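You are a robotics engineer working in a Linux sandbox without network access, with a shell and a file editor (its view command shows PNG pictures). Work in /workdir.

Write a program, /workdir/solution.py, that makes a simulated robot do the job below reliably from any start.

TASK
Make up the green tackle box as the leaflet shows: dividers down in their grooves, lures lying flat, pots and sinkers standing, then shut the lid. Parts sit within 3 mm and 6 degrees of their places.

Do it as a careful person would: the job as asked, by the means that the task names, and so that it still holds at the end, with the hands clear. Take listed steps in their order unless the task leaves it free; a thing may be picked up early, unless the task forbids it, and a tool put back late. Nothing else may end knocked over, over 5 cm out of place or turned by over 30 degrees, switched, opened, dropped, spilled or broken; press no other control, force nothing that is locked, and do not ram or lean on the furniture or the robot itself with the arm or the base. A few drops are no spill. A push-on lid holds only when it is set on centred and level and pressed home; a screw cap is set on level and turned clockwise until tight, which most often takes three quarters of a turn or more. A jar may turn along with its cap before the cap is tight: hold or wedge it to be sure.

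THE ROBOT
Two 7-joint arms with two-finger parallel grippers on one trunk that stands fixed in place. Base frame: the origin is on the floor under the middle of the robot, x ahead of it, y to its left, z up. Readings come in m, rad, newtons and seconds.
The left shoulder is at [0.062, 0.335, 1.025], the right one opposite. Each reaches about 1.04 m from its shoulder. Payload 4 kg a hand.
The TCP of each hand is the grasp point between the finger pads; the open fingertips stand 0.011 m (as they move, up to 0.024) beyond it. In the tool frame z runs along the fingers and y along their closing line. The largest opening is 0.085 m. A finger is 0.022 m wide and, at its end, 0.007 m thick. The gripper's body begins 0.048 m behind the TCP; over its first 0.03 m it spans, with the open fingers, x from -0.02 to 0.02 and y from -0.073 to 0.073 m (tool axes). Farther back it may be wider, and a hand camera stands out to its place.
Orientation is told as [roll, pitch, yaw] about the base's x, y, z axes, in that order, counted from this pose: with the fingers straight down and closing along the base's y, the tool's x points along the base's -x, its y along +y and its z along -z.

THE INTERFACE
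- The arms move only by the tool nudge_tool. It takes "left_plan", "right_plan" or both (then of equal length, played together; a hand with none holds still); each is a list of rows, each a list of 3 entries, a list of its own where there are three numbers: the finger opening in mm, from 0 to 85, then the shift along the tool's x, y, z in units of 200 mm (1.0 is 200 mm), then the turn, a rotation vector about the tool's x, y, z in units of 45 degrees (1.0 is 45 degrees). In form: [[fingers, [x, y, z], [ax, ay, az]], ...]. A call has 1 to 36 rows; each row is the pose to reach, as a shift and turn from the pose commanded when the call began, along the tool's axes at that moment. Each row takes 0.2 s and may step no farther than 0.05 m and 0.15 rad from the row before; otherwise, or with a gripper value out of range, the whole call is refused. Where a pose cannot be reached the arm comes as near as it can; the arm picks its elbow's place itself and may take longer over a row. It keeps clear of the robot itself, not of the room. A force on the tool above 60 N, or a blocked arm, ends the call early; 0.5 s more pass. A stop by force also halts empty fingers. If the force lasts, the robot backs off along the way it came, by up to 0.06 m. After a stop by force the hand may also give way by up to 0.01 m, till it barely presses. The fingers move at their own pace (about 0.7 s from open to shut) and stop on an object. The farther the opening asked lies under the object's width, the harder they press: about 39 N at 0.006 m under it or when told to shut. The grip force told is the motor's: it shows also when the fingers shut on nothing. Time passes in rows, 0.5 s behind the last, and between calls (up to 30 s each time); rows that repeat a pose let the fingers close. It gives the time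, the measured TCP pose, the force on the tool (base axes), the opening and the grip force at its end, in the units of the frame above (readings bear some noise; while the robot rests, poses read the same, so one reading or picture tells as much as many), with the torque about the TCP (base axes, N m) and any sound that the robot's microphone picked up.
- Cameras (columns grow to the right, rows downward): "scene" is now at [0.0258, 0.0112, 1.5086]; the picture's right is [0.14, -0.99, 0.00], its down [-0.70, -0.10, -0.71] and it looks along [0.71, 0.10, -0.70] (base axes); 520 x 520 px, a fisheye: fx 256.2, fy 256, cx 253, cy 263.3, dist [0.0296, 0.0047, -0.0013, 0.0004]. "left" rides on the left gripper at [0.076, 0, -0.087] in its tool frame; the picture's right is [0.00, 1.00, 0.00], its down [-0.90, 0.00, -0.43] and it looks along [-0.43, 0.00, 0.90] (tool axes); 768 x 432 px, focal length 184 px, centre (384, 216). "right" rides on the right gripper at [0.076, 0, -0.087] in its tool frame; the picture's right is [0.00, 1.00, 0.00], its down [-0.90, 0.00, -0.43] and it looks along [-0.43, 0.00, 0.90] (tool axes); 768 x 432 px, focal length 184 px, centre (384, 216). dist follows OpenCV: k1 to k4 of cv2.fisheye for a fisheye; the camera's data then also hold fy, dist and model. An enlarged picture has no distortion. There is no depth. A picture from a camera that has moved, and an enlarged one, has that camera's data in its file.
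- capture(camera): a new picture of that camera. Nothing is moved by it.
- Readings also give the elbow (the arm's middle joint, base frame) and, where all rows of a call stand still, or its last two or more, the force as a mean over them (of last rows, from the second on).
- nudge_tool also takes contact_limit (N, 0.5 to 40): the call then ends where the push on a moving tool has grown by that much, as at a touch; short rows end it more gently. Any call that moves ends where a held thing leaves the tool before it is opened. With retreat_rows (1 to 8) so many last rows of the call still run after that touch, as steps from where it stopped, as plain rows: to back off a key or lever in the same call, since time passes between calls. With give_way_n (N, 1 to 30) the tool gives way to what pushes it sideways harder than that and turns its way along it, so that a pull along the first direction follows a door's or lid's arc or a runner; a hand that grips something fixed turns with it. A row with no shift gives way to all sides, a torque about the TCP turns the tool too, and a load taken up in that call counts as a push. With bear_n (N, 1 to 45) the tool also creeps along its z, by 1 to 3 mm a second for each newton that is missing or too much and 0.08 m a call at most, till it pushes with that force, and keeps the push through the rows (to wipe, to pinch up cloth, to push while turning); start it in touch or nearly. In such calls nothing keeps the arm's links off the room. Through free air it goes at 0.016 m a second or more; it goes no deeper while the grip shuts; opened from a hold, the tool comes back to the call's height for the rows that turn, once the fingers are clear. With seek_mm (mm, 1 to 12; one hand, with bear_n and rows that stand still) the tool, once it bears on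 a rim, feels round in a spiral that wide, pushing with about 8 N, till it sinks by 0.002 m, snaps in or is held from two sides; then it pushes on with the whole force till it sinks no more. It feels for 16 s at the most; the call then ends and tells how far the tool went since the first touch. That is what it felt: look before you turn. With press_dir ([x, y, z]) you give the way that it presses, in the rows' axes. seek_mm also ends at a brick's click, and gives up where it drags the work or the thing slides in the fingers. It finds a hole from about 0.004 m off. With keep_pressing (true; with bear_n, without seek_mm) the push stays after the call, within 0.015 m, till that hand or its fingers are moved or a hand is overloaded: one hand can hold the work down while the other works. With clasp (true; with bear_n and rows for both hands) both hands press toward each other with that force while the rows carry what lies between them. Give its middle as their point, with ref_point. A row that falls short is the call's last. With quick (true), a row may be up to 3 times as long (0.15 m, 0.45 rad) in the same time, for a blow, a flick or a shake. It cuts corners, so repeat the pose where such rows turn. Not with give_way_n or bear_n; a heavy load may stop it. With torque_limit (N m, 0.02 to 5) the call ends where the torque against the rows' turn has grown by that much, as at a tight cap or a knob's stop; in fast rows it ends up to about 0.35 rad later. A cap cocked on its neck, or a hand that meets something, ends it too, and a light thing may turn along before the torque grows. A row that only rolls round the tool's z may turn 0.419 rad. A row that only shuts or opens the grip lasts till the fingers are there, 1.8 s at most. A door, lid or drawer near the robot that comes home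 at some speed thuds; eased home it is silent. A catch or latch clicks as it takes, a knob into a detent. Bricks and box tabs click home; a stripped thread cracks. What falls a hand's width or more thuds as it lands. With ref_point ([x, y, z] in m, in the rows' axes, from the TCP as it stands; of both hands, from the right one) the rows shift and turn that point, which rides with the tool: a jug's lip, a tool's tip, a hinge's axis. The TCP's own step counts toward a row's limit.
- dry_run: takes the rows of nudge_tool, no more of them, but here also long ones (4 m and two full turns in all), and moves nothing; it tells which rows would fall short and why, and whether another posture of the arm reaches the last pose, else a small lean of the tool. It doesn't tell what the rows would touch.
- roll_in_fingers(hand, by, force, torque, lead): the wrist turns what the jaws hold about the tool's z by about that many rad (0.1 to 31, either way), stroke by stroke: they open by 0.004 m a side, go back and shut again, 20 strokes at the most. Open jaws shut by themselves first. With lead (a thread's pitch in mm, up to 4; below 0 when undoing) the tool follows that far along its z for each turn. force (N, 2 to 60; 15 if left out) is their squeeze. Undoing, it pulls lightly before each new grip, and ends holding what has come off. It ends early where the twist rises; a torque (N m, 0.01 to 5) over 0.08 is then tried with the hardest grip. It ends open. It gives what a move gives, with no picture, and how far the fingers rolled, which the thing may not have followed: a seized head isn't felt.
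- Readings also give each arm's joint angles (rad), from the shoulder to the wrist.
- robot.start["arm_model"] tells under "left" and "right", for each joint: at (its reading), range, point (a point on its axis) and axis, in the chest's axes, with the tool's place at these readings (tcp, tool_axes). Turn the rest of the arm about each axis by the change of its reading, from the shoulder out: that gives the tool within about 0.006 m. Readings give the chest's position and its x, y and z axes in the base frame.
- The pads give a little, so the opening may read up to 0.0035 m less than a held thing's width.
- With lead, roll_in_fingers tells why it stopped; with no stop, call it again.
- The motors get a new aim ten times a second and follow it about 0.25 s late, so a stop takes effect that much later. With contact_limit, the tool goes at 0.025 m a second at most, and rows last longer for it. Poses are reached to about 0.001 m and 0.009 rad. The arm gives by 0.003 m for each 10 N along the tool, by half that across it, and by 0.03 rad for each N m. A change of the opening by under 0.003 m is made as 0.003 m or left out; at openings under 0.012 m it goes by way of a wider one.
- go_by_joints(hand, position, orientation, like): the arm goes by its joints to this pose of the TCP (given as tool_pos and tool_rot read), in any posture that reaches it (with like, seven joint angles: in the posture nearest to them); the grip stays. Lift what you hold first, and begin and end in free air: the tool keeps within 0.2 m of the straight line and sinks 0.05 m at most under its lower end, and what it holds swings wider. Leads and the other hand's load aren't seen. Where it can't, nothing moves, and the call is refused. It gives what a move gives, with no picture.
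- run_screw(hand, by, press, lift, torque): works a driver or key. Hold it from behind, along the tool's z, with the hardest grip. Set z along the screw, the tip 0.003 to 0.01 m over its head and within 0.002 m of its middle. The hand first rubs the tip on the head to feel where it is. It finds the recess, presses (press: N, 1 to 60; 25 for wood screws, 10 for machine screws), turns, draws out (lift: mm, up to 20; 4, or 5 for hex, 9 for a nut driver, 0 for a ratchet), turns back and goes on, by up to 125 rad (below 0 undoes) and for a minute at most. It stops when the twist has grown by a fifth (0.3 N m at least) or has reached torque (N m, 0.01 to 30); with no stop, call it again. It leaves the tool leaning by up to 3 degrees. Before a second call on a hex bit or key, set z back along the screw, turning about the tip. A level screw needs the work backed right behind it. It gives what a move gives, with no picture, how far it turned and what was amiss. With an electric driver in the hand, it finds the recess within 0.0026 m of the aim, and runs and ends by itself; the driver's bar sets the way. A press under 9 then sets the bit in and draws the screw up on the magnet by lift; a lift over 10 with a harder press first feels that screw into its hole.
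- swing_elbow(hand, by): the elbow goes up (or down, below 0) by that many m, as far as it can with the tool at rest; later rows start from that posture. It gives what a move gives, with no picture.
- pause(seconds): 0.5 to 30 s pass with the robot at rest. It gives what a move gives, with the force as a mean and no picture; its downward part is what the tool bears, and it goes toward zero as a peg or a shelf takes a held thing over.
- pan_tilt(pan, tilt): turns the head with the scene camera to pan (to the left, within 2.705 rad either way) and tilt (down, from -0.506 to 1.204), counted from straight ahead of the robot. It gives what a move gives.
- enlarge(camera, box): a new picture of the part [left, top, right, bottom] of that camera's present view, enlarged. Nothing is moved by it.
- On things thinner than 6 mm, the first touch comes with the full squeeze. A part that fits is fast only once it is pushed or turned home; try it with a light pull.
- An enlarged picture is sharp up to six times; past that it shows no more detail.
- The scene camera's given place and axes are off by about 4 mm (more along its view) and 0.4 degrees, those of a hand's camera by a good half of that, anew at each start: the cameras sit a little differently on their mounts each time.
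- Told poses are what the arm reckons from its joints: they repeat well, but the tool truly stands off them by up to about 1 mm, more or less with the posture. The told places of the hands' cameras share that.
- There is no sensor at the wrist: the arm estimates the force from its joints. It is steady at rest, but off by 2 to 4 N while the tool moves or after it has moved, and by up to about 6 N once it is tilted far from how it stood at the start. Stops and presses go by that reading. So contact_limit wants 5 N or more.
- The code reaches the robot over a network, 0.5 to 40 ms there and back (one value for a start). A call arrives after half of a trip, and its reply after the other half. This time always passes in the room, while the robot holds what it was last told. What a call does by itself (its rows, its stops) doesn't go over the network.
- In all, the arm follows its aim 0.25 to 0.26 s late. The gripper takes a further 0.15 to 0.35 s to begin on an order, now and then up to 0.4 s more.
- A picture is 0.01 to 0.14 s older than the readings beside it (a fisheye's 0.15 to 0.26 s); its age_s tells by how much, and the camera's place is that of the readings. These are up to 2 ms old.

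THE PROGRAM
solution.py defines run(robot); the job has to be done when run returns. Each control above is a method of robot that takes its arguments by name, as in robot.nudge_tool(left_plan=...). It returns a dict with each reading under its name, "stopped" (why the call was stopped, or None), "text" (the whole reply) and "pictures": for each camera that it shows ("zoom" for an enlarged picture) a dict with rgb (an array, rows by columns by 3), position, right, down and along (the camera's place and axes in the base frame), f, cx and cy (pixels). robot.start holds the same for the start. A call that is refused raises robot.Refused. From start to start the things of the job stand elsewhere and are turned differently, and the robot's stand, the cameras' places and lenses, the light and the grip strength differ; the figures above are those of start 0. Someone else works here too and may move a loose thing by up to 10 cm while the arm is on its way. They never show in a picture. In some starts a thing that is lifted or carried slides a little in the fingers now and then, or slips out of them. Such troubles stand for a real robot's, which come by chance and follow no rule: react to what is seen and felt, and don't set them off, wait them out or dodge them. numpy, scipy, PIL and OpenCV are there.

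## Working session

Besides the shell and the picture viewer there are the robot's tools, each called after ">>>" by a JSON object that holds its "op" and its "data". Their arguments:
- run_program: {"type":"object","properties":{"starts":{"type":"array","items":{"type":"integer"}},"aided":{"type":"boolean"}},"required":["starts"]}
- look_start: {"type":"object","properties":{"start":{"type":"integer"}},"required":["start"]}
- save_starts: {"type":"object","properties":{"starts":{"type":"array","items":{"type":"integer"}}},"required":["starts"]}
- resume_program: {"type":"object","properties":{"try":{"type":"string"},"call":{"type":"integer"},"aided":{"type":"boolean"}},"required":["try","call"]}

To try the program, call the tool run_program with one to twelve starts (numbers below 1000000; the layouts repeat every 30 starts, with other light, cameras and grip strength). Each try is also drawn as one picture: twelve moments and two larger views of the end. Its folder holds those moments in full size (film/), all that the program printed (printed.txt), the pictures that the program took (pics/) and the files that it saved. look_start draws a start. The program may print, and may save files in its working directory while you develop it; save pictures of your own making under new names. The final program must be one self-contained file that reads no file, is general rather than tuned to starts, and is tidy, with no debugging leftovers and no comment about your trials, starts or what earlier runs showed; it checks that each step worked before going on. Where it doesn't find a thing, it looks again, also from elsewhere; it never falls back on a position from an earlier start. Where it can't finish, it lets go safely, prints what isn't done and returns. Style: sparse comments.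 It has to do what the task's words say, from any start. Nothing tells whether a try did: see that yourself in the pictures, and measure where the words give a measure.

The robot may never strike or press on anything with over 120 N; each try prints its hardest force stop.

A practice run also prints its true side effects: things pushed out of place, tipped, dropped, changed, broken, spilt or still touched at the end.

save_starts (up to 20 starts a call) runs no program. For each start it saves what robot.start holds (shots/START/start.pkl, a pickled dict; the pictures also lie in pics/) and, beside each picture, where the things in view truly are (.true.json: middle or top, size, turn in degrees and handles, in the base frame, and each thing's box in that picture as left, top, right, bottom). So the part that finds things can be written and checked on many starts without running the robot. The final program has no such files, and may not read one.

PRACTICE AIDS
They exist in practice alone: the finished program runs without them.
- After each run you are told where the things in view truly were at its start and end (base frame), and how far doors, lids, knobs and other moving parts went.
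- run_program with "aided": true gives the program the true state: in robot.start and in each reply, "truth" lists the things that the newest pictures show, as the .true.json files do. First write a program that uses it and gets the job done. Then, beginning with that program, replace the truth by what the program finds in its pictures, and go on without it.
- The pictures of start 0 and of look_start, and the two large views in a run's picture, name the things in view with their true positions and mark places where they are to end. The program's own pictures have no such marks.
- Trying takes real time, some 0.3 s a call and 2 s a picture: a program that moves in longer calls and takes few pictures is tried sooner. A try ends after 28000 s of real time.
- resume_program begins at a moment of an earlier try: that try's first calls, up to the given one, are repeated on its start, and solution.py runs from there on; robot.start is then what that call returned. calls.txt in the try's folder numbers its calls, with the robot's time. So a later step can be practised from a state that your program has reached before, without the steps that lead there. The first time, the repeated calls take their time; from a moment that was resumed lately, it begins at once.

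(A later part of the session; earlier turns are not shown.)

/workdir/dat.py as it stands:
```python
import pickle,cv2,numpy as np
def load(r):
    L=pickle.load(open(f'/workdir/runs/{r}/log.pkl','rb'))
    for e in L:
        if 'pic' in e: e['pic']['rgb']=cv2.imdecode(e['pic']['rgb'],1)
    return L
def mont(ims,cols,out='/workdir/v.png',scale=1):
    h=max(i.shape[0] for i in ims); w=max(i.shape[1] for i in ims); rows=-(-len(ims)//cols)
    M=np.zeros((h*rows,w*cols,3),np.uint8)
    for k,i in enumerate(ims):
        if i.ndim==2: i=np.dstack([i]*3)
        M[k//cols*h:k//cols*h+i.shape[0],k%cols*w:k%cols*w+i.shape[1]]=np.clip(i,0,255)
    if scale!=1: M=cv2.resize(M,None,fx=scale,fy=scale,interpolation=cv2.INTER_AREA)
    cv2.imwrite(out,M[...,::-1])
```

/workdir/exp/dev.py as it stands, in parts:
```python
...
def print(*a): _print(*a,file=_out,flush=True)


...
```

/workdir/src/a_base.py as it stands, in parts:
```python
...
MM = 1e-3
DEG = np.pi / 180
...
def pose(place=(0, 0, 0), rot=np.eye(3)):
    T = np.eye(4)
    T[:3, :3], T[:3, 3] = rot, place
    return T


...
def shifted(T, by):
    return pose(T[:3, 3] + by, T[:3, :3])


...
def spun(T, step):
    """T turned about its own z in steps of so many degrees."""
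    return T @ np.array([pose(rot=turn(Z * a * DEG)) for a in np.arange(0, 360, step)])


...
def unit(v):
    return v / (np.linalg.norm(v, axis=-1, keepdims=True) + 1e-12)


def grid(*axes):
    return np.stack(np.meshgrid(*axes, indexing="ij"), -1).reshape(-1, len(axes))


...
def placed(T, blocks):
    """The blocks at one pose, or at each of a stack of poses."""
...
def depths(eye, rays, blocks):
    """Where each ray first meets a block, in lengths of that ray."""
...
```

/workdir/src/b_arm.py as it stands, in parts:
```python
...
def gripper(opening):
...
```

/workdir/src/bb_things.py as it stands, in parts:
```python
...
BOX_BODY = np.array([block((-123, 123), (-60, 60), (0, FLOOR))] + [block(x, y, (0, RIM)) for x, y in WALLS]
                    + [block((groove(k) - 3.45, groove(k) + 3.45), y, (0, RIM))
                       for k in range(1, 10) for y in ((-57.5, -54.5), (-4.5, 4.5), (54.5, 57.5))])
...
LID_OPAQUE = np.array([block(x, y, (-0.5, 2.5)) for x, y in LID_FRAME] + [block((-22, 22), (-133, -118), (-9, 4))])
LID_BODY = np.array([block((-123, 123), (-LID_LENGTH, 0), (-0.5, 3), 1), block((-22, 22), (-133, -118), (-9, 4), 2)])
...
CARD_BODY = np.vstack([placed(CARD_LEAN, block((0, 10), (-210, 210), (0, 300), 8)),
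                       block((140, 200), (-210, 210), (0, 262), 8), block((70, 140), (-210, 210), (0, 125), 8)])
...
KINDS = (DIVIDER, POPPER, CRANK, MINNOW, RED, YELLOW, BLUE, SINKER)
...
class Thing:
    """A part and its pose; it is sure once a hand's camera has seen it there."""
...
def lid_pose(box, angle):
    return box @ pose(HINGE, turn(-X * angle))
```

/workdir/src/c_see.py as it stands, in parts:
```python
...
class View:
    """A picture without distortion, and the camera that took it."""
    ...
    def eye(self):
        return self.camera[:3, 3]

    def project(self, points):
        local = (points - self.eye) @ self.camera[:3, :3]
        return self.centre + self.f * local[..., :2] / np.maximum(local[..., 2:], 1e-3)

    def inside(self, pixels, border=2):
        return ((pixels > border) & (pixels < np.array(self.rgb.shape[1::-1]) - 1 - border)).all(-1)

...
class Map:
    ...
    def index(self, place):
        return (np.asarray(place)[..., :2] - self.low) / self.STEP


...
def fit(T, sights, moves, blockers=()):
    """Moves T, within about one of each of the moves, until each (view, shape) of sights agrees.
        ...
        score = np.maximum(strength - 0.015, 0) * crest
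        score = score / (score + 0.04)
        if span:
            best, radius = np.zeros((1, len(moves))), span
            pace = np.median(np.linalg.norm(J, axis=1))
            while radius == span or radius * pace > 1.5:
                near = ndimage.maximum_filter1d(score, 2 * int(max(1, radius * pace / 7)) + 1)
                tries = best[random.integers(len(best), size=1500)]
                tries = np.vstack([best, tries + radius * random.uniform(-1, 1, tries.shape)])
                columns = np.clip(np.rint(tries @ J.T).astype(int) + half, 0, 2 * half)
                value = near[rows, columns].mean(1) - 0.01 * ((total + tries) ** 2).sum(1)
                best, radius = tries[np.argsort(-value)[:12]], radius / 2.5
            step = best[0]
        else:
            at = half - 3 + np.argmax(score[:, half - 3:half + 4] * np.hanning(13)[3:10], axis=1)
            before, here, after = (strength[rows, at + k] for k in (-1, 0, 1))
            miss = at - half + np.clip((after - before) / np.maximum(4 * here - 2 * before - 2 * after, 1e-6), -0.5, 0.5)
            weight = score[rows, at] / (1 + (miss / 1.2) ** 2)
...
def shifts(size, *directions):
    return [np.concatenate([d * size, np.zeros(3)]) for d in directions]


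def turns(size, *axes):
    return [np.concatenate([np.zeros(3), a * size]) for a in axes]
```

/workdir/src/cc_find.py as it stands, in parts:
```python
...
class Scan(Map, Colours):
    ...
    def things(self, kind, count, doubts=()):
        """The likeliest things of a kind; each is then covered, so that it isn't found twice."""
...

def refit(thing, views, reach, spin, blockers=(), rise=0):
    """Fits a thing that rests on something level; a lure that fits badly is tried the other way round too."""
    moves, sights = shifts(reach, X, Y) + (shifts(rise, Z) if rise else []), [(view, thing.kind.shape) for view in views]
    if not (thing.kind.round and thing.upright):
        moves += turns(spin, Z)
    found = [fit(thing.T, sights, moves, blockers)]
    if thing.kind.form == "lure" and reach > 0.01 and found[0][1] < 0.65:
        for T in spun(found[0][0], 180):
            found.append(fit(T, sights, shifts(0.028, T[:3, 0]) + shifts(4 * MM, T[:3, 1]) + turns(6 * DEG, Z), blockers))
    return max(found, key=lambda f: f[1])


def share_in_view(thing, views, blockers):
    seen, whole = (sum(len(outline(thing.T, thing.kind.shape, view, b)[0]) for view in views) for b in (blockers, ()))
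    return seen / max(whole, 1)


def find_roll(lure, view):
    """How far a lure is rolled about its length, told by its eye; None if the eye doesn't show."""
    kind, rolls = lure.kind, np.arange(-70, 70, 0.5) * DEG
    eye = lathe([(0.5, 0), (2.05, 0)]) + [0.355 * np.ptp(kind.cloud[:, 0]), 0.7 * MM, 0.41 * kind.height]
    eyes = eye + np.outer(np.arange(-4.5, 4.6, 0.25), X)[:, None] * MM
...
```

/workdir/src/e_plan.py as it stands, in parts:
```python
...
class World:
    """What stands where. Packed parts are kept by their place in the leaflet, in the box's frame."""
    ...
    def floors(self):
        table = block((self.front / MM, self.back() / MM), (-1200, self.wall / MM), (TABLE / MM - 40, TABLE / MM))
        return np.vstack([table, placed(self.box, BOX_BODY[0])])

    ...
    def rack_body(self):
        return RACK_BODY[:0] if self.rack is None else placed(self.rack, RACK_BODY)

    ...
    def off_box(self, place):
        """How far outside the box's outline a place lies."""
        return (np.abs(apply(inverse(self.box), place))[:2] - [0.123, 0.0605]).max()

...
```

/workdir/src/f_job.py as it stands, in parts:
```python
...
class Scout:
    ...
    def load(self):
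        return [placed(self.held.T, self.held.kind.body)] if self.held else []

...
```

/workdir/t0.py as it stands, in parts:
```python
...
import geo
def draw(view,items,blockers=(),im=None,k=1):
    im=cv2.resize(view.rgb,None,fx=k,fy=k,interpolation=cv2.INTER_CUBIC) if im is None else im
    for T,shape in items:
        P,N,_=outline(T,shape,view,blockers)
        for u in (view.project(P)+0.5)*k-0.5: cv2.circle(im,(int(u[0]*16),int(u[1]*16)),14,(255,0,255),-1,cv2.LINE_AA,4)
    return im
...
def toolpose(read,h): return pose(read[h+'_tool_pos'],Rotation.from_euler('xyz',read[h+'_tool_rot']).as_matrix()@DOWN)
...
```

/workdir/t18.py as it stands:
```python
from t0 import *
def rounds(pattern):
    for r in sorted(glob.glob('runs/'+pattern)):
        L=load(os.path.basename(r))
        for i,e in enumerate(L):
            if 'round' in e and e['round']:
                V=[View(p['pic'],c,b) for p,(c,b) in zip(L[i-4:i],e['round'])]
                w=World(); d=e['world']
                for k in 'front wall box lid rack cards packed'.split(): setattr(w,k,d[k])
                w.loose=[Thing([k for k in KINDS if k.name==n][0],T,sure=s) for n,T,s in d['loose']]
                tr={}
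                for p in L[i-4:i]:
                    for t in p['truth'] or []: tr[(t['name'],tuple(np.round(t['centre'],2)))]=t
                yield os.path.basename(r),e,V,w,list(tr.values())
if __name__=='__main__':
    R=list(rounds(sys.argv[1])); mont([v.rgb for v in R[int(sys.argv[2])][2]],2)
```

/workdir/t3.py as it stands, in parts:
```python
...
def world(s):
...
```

View /workdir/v.png

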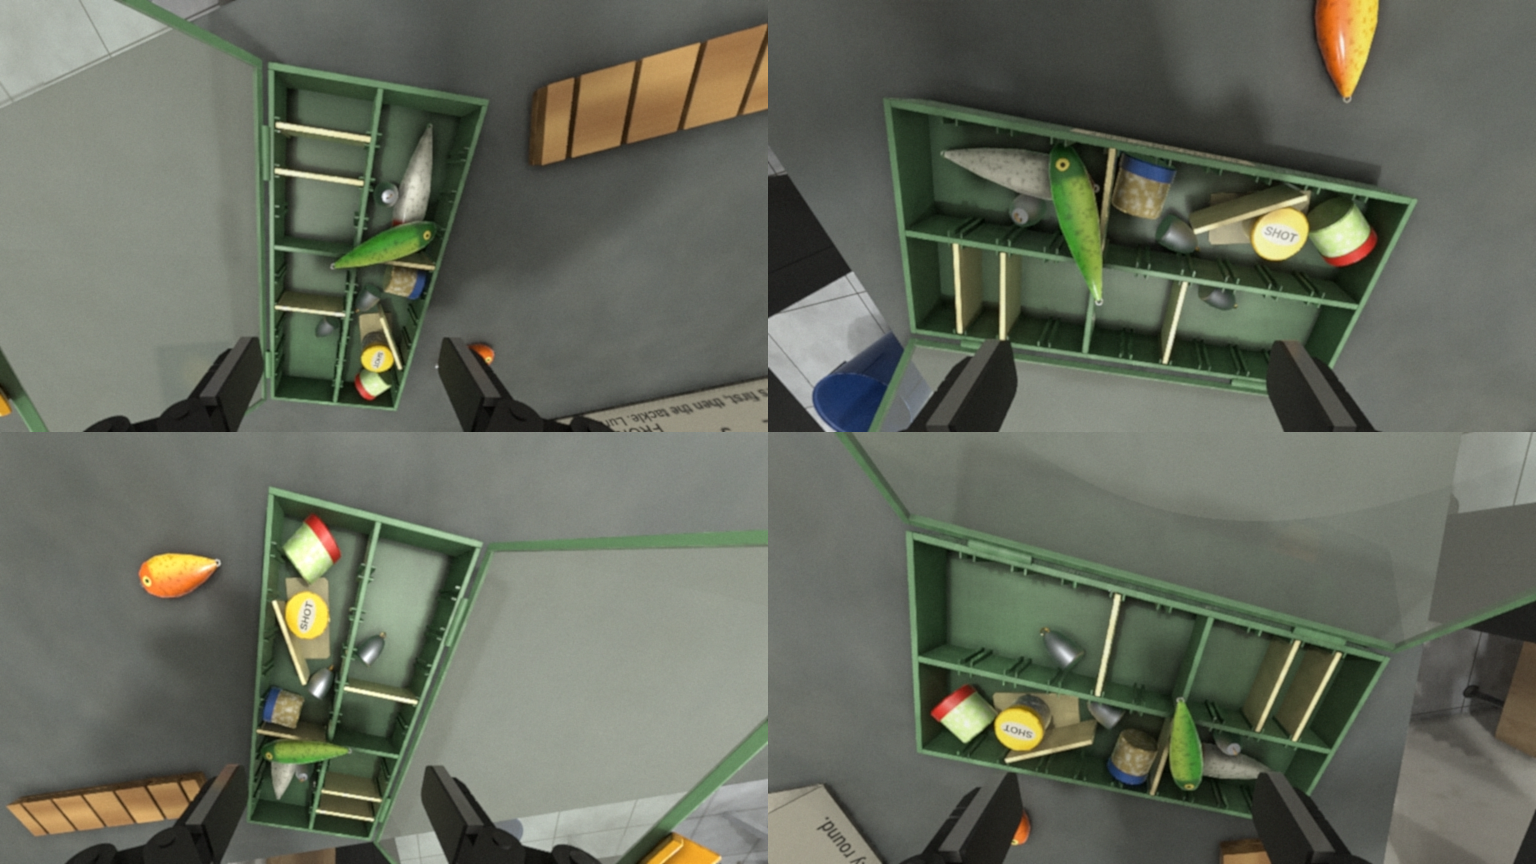

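```bash
cd /workdir && grep -n -B6 -A4 -E "true \[ ?(9.3|10.3) " runs/026_*/log.txt | cut -c10-150; grep -n -B3 -A3 -E "fingers' way" runs/026_*/log.txt | cut -c10-150;  grep -B1 -E "TROUBLE the (yellow|white|sinker|red)" runs/026_start{12,16,7}/log.txt | cut -c10-150
```

```text
start16/log.txt-2-      stock True missing [] lid 125 whi0.87 ora0.88 gre0.87 red0.88 yel0.84 blu0.86 sin0.85 sin0.82 sin0.68
start16/log.txt-3-handscan left [0.009 0.003] 0.019 [ 0.4  0.2 -0.1  1.2  0.   1.7  2.7]
start16/log.txt-4-handscan right [0.01  0.003] 0.942 [ 0.4  0.2 -0.1  1.2  0.   1.7  2.7]
start16/log.txt-5-[35 46s] take divider@[0.359 0.1   0.761] right p0.3 w2.5 o19.5 lean0
start16/log.txt-6-      see q0.70 [-9.   0.6] t0
start16/log.txt-7-      see q0.67 [-10.2   0.8] t0
start16/log.txt:8:      held divider [3.  0.3 1.8] 4.0 q0.72 w2.5 true [ 9.3 -0.1 -0.2] 0
start16/log.txt-9-[50 74s] put right p-0.1 w2.5 o9.0 lean0
start16/log.txt-10-      held divider [3.7 0.2 2.1] 8.8 q0.59 w2.5 true [ 9.5 -0.4  0.4] 0
start16/log.txt-11-   [61 86s] stopped in row 3 (right hand): the force on the tool changed by as much as was asked; the commanded pose now l
start16/log.txt-12-TROUBLE something is in the divider's way

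start22/log.txt-2-      stock True missing [] lid 126 whi0.87 ora0.89 gre0.84 red0.86 yel0.84 blu0.82 sin0.88 sin0.82 sin0.81
start22/log.txt-3-handscan left [0.004 0.003] 0.001 [ 0.4  0.2 -0.   1.2  0.   1.7  2.7]
start22/log.txt-4-handscan right [0.004 0.003] 0.013 [ 0.4  0.2 -0.1  1.2  0.   1.7  2.7]
start22/log.txt-5-[35 38s] take divider@[0.526 0.338 0.761] left p0.2 w2.5 o19.5 lean0
start22/log.txt-6-      see q0.73 [-8.4  0. ] t0
start22/log.txt-7-      see q0.71 [-10.3  -0.1] t0
start22/log.txt:8:      held divider [-1.6  0.1 -1.1] -0.7 q0.75 w2.3 true [10.3 -0.1 -0.2] 0
start22/log.txt-9-[52 65s] put left p0.3 w2.5 o9.0 lean0
start22/log.txt-10-      held divider [3.5 0.  2.2] 4.5 q0.69 w2.3 true [10.4 -0.2 -0.1] 0
start22/log.txt-11-   [63 75s] stopped in row 3 (left hand): the force on the tool changed by as much as was asked; the commanded pose now li
start22/log.txt-12-TROUBLE something is in the divider's way
start20/log.txt-59-      held orange crank [-0.  -0.2 -0. ] -2.6 q0.52 w24.0 true [0.4 0.  0.3] 3
start20/log.txt-60-[237 328s] put left p1.4 w24 o26 lean0
start20/log.txt-61-   [240 332s] stopped in row 2 (left hand): the force on the tool changed by as much as was asked; the commanded pose now 
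start20/log.txt:62:TROUBLE something is in the fingers' way
start20/log.txt-63-[241 333s] set_down
start20/log.txt-64-[241 333s] put left p-0.4 w24 o33 lean0
start20/log.txt-65-      see q0.87 [ 0.1 -0.5] t3
start12/log.txt-[236 337s] take yellow shot pot@[0.721 0.12  0.753] left p0.5 w28 o45 lean40
start12/log.txt:TROUBLE the yellow shot pot isn't where it was

start16/log.txt-      see q0.91 [-0.4  1. ] t3
start16/log.txt:TROUBLE the white popper isn't where it was

start7/log.txt-      see q0.82 [-0.8 -1.3] t0
start7/log.txt:TROUBLE the red bead pot isn't where it was

start7/log.txt-[368 553s] take sinker@[ 0.465 -0.263  0.751] right p1.0 w14 o31 lean45
start7/log.txt:TROUBLE the sinker isn't where it was
start7/log.txt-[371 570s] take sinker@[ 0.404 -0.298  0.751] left p0.8 w14 o31 lean45
start7/log.txt:TROUBLE the sinker isn't where it was
```

```bash
cd /workdir && cat > t6.py <<'EOF'
from t0 import *
# usage: t6.py COLS RUN:a-b ... : hand pictures with their fits
ims=[]
for spec in sys.argv[2:]:
  r,ab=spec.split(':'); a,b=map(int,ab.split('-'))
  for e in load(r):
    if 'pic' not in e or not a<=e['n']<=b: continue
    im=(255*(e['pic']['rgb']/255.)**0.8).astype(np.uint8)
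    for f in sorted(e.get('fits',[])[-3:],key=lambda f:f['q'])[-1:]:
        sh=f['shape']; sh=[k for k in KINDS if k.name==sh[0]][0].shape if isinstance(sh[0],str) else sh
        v=View(e['pic'],f['camera'],placed(toolpose(e['read'],e['cam']),gripper(e['read'][e['cam']+'_width']*1e3))); draw(v,[(f['T'],sh)],f['blockers'],im)
    cv2.putText(im,f"{r[9:]} {e['n']} {e['by'][0]} "+' '.join('%.2f'%f['q'] for f in e.get('fits',[])[-3:]),(5,25),0,0.8,(255,255,0),2); ims.append(im)
c=int(sys.argv[1])
mont(ims,c,scale=min(1,1.86/c))
EOF
python t6.py 3 026_start16:36-42 026_start22:36-42 026_start12:237-241 026_start7:369-372
```

```text
(no output)
```

View /workdir/v.png

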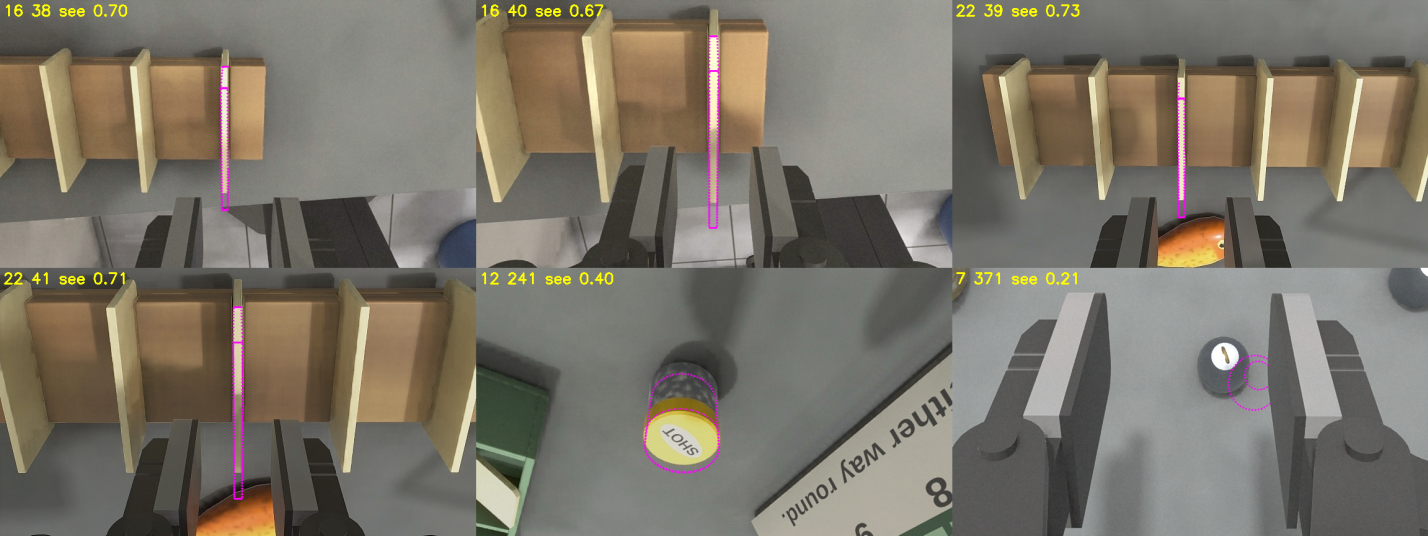

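```bash
cd /workdir && python - <<'EOF'
p='src/c_see.py'; s=open(p).read()
s=s.replace('''                tries = np.vstack([best, tries + radius * random.uniform(-1, 1, tries.shape)])
''','''                tries += radius * random.uniform(-1, 1, tries.shape)
                lines = best[0] + np.kron(np.eye(len(moves)), np.linspace(-span, span, 61)[:, None])
                tries = np.vstack([best, tries, lines])
''')
open(p,'w').write(s)
p='src/cc_find.py'; s=open(p).read()
old=s[s.index('def refit('):s.index('def share_in_view')]
new='''def refit(thing, views, reach, spin, blockers=(), rise=0):
    """Fits a thing that rests on something level; where that fits badly, from starts all round as well."""
    kind, T = thing.kind, thing.T
    across = unit(T[:3, 1] * [1, 1, 0] + 1e-6 * Y)
    sights = [(view, kind.shape) for view in views]

    def attempt(T, along):
        moves = shifts(along, np.cross(across, Z)) + shifts(min(reach, 0.01), across) + (shifts(rise, Z) if rise else [])
        return fit(T, sights, moves + ([] if kind.round and thing.upright else turns(spin, Z)), blockers)

    found = [attempt(T, min(reach, 0.01))]
    if reach > 0.015 and found[0][1] < 0.72:
        found += [attempt(shifted(T, way * distance), 7 * MM) for distance, step in ((0.5 * reach, 60), (0.9 * reach, 36))
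                  for way in spun(pose(), step)[:, :3, 0]]
    T, quality = max(found, key=lambda f: f[1])
    if kind.form == "lure" and reach > 0.01 and quality < 0.72:
        found += [attempt(start, 0.028) for start in spun(T, 180)]
    return max(found, key=lambda f: f[1])


'''
s=s.replace(old,new)
open(p,'w').write(s)
EOF
cat > src/cd_stray.py <<'EOF'


# ---------------------------------------------------------------- finding what has fallen

class Sight(Colours):
    """A hand's view at half size, with the depth of everything that is known to be in it."""

    def __init__(self, view, world):
        self.view, log = view, view.log[::2, ::2]
        pixels = grid(*map(np.arange, log.shape[:2]))[:, ::-1].reshape(log.shape[:2] + (2,)) * 2
        self.rays = np.dstack([(pixels - view.centre) / view.f, np.ones(log.shape[:2])]) @ view.camera[:3, :3].T
        table = self.render(world.floors()[:1])
        box = self.render(np.vstack([placed(world.box, BOX_BODY), world.rack_body()]))
        covers = [placed(thing.T, thing.kind.body) for thing in world.things()] + [view.blockers]
        covers += [placed(lid_pose(world.box, world.lid), LID_OPAQUE)] + [placed(card, CARD_BODY[0]) for card in world.cards]
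        cover = self.render(np.vstack(covers))
        self.depth = np.minimum(np.minimum(table, box), cover)
        self.on_table, self.in_box = np.isfinite(table) & (table <= self.depth), np.isfinite(box) & (box <= self.depth)
        self.covered = ndimage.binary_dilation(~self.on_table & ~self.in_box, iterations=2)
        bare = self.on_table & ~self.covered & np.isinf(self.render(placed(lid_pose(world.box, world.lid), LID_BODY)))
        super().__init__(log - np.median(log[bare if bare.sum() > 200 else ~self.covered], axis=0))

    def render(self, blocks):
        depth = np.full(self.rays.shape[:2], np.inf)
        for b in blocks:
            ends = b[:3] + (grid(*[(-1, 1)] * 3) * (b[3:6] + b[15])) @ b[6:15].reshape(3, 3).T
            pixels = np.clip(self.view.project(ends) / 2, 0, 1000).astype(int)
            window = np.s_[pixels[:, 1].min():pixels[:, 1].max() + 2, pixels[:, 0].min():pixels[:, 0].max() + 2]
            rays = self.rays[window]
            depth[window] = np.minimum(depth[window], depths(self.view.eye, rays.reshape(-1, 3), b[None]).reshape(rays.shape[:2]))
        return depth

    def cells(self, points):
        """Row and column of each point, and whether nothing known hides it."""
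        pixels = self.view.project(points)
        column, row = np.moveaxis(np.clip(np.rint(pixels / 2), 0, np.array(self.depth.shape[::-1]) - 1).astype(int), -1, 0)
        depth = (points - self.view.eye) @ self.view.camera[:3, 2]
        return (row, column), self.view.inside(pixels) & (depth < self.depth[row, column] + 1.5 * MM) & ~self.covered[row, column]


def locate(kind, views, place, world):
    return None
EOF
cat > t19.py <<'EOF'
from t18 import *
ims=[]
for pat in sys.argv[1:]:
    r,e,V,w,tr=list(rounds(pat))[-1]; t=time.time()
    S=Sight(V[1],w); print(time.time()-t)
    rgb=V[1].rgb[::2,::2].copy(); rgb[S.covered]//=3
    hue=cv2.cvtColor(np.dstack([(S.hue%360)/2,np.clip(S.chroma*400,0,255),np.full(S.hue.shape,255)]).astype(np.uint8),cv2.COLOR_HSV2RGB)
    g=lambda a,k,o=0: cv2.applyColorMap(np.clip(a*k+o,0,255).astype(np.uint8),cv2.COLORMAP_JET)[...,::-1]
    ims+=[rgb,hue,g(S.chroma,400),g(S.light,128,128)]
mont(ims,4)
EOF
python t19.py 026_start20 026_start5 026_start29 026_start16 026_start12
```

```text
0.0717933177947998
0.05485653877258301
0.06935691833496094
0.07239198684692383
0.08084654808044434
```

View /workdir/v.png

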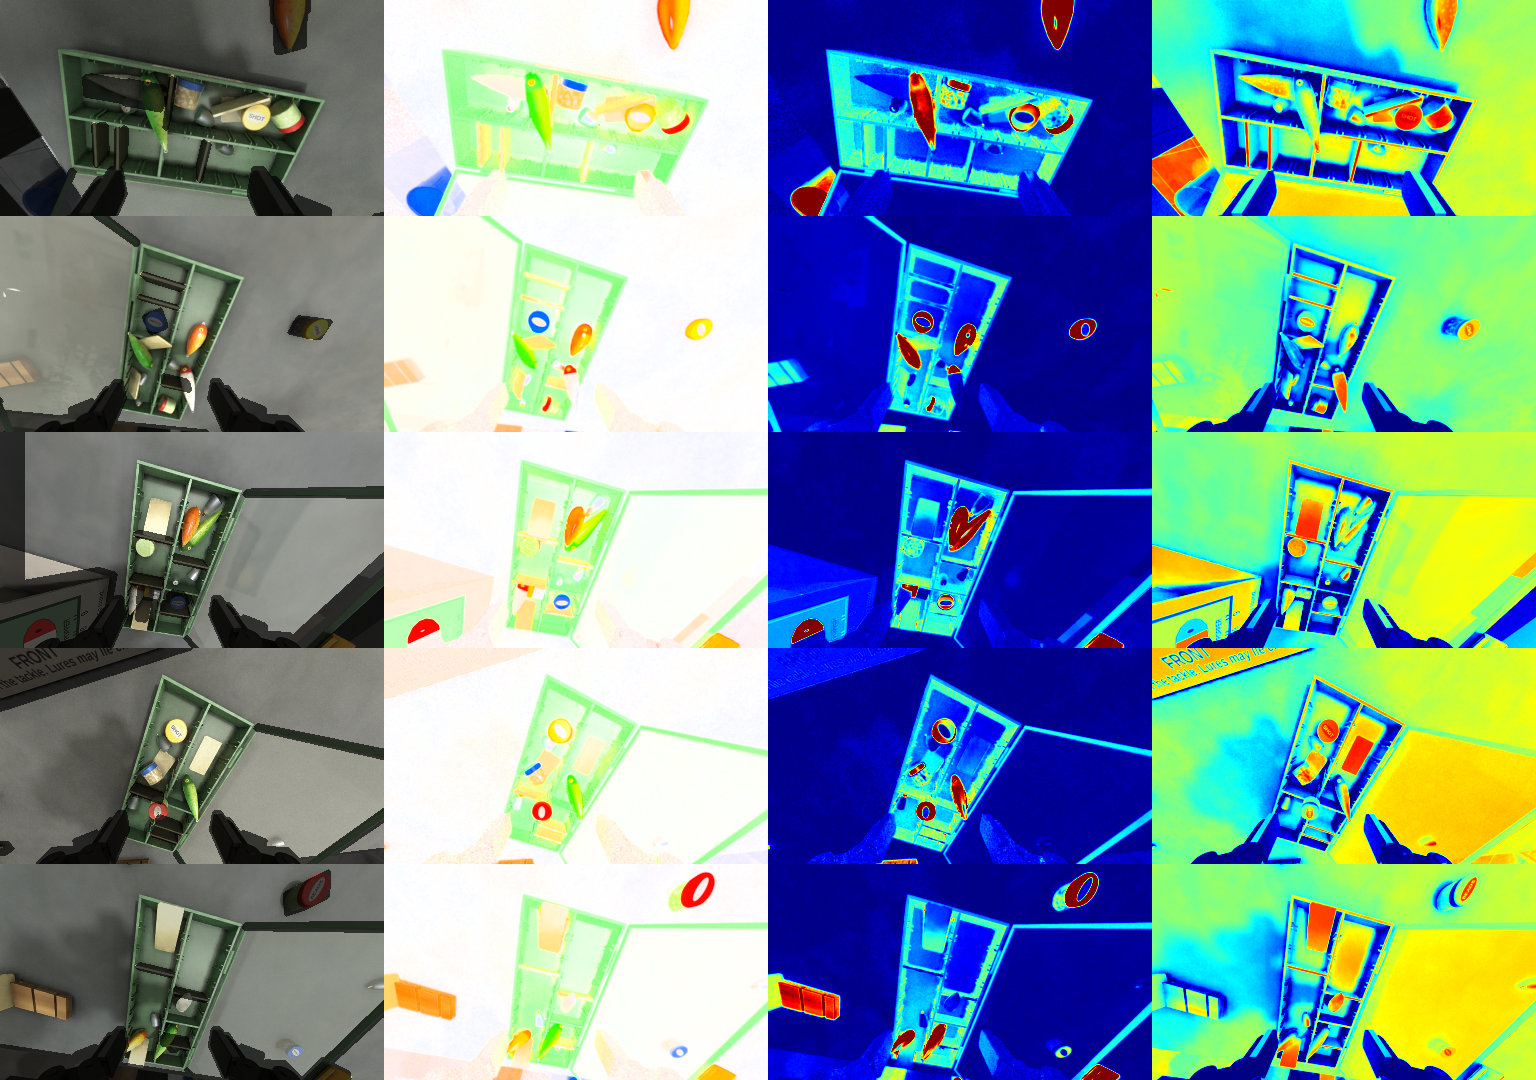

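```bash
cd /workdir && cat > t20.py <<'EOF'
from t18 import *
D=[]
for r,e,V,w,tr in rounds('026_*'):
    if 'drop' not in e: continue
    known=[t.place for t in w.things()]
    un=[t for t in tr if 'tackle' not in t['name'] and w.off_box(np.array(t['centre']))<0.04 and min(np.linalg.norm(np.array(t['centre'])-p) for p in known)>0.006]
    D.append((r,e['drop'],[(dict(rgb=v.rgb,f=v.f,cx=v.centre[0]+.5,cy=v.centre[1]+.5),v.camera,v.blockers) for v in V],e['world'],un))
pickle.dump(D,open('drops.pkl','wb'))
print(len(D))
last={}
for r,k,_,_,un in D: last[r]=un
print({k.name:sorted(t['tilt'] for un in last.values() for t in un if k.name in t['name']) for k in KINDS})
EOF
python t20.py; cat > t21.py <<'EOF'
from t0 import *
def drops():
    for r,k,P,d,un in pickle.load(open('drops.pkl','rb')):
        w=World()
        for key in 'front wall box lid rack cards packed'.split(): setattr(w,key,d[key])
        w.loose=[Thing([k for k in KINDS if k.name==n][0],T,sure=s) for n,T,s in d['loose']]
        yield r,[x for x in KINDS if x.name==k][0],[View(*p) for p in P],w,un
if __name__=='__main__':
  S={k.name:[] for k in KINDS}; seen=set()
  for r,kind,V,w,un in drops():
    for v in V:
        s=Sight(v,w); g=s.chroma*np.cos((s.hue-150)*DEG)
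        if r not in seen:
            m=ndimage.binary_erosion(s.in_box&~s.covered,iterations=2); t=ndimage.binary_erosion(s.on_table&~s.covered,iterations=3)
            if v is V[1]: print(r,'box g',np.percentile(g[m],[5,15,50,95]).round(2),'hue',np.percentile(s.hue[m],[10,50,90]).round(),'chroma',np.percentile(s.chroma[m],[50,95,99]).round(2),'table chroma',np.percentile(s.chroma[t],[50,90]).round(2))
        for t in un:
            if kind.name in t['name'] and not kind.form=='pot':
                (i,j),ok=s.cells(np.array([t['centre']])+Z*0.003)
                if ok[0]: S[kind.name].append([s.hue[i,j][0],s.chroma[i,j][0],s.light[i,j][0],g[i,j][0],s.local[i,j][0]])
    seen.add(r)
  for k,a in S.items():
    if a: print(k,len(a),'hue chroma light g local'); print(np.percentile(a,[5,25,50,75,95],axis=0).T.round(2))
EOF
python t21.py
```

```text
54
{'divider': [0, 68, 90, 90, 90, 90, 90, 90, 90, 90, 120, 136, 138, 140], 'white popper': [15, 25, 40, 49, 65], 'orange crank': [3, 54, 85], 'green minnow': [21, 24, 27, 30, 46, 117], 'red bead pot': [2, 90, 93, 180], 'yellow shot pot': [0, 0, 90, 90, 90], 'blue swivel pot': [14, 90, 90, 91], 'sinker': [0, 0, 0, 0, 0, 101, 101, 101, 101, 101, 101, 101, 101, 101]}
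026_start12 box g [0.11 0.12 0.18 0.27] hue [107. 116. 121.] chroma [0.21 0.31 0.34] table chroma [0.01 0.04]
026_start16 box g [-0.21  0.07  0.13  0.27] hue [ 64. 114. 121.] chroma [0.19 0.5  0.58] table chroma [0.01 0.02]
026_start20 box g [0.05 0.07 0.14 0.27] hue [102. 113. 119.] chroma [0.18 0.32 0.34] table chroma [0.01 0.02]
026_start22 box g [-0.26 -0.07  0.15  0.28] hue [ 35. 112. 119.] chroma [0.23 0.56 0.67] table chroma [0.01 0.02]
026_start29 box g [0.05 0.08 0.14 0.27] hue [ 93. 111. 117.] chroma [0.19 0.33 0.36] table chroma [0.01 0.03]
026_start5 box g [0.11 0.14 0.18 0.26] hue [107. 116. 119.] chroma [0.22 0.31 0.33] table chroma [0.01 0.02]
026_start7 box g [-0.26 -0.23  0.11  0.27] hue [ 35. 109. 119.] chroma [0.2  0.59 0.62] table chroma [0.02 0.03]
divider 82 hue chroma light g local
[[46.07 47.98 52.74 55.19 63.93]
 [ 0.15  0.29  0.32  0.34  0.36]
 [-0.29 -0.08  0.12  0.4   0.66]
 [-0.08 -0.05 -0.04 -0.03  0.02]
 [-0.05  0.23  0.38  0.6   0.89]]
white popper 10 hue chroma light g local
[[-54.7   25.18  30.43  34.64  37.71]
 [  0.02   0.04   0.06   0.08   0.09]
 [  0.34   0.47   0.57   0.64   0.82]
 [ -0.04  -0.03  -0.03  -0.02  -0.01]
 [  0.55   0.7    0.77   1.01   1.23]]
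orange crank 12 hue chroma light g local
[[ 8.11 32.32 44.34 49.49 51.9 ]
 [ 0.23  0.76  1.    1.06  1.2 ]
 [ 0.07  0.13  0.2   0.37  0.59]
 [-0.44 -0.36 -0.2  -0.18 -0.07]
 [ 0.26  0.35  0.46  0.57  0.76]]
green minnow 15 hue chroma light g local
[[ 69.26  74.04  80.95 100.91 102.12]
 [  0.56   0.61   0.68   0.75   0.93]
 [ -0.4   -0.17   0.26   0.31   0.41]
 [  0.1    0.15   0.26   0.45   0.61]
 [  0.07   0.19   0.34   0.51   0.67]]
sinker 84 hue chroma light g local
[[-160.85 -126.69 -115.41 -101.74  144.45]
 [   0.01    0.03    0.04    0.05    0.06]
 [  -0.22    0.11    0.21    0.42    0.6 ]
 [  -0.02   -0.01   -0.      0.01    0.04]
 [   0.1     0.33    0.49    0.73    0.94]]
```

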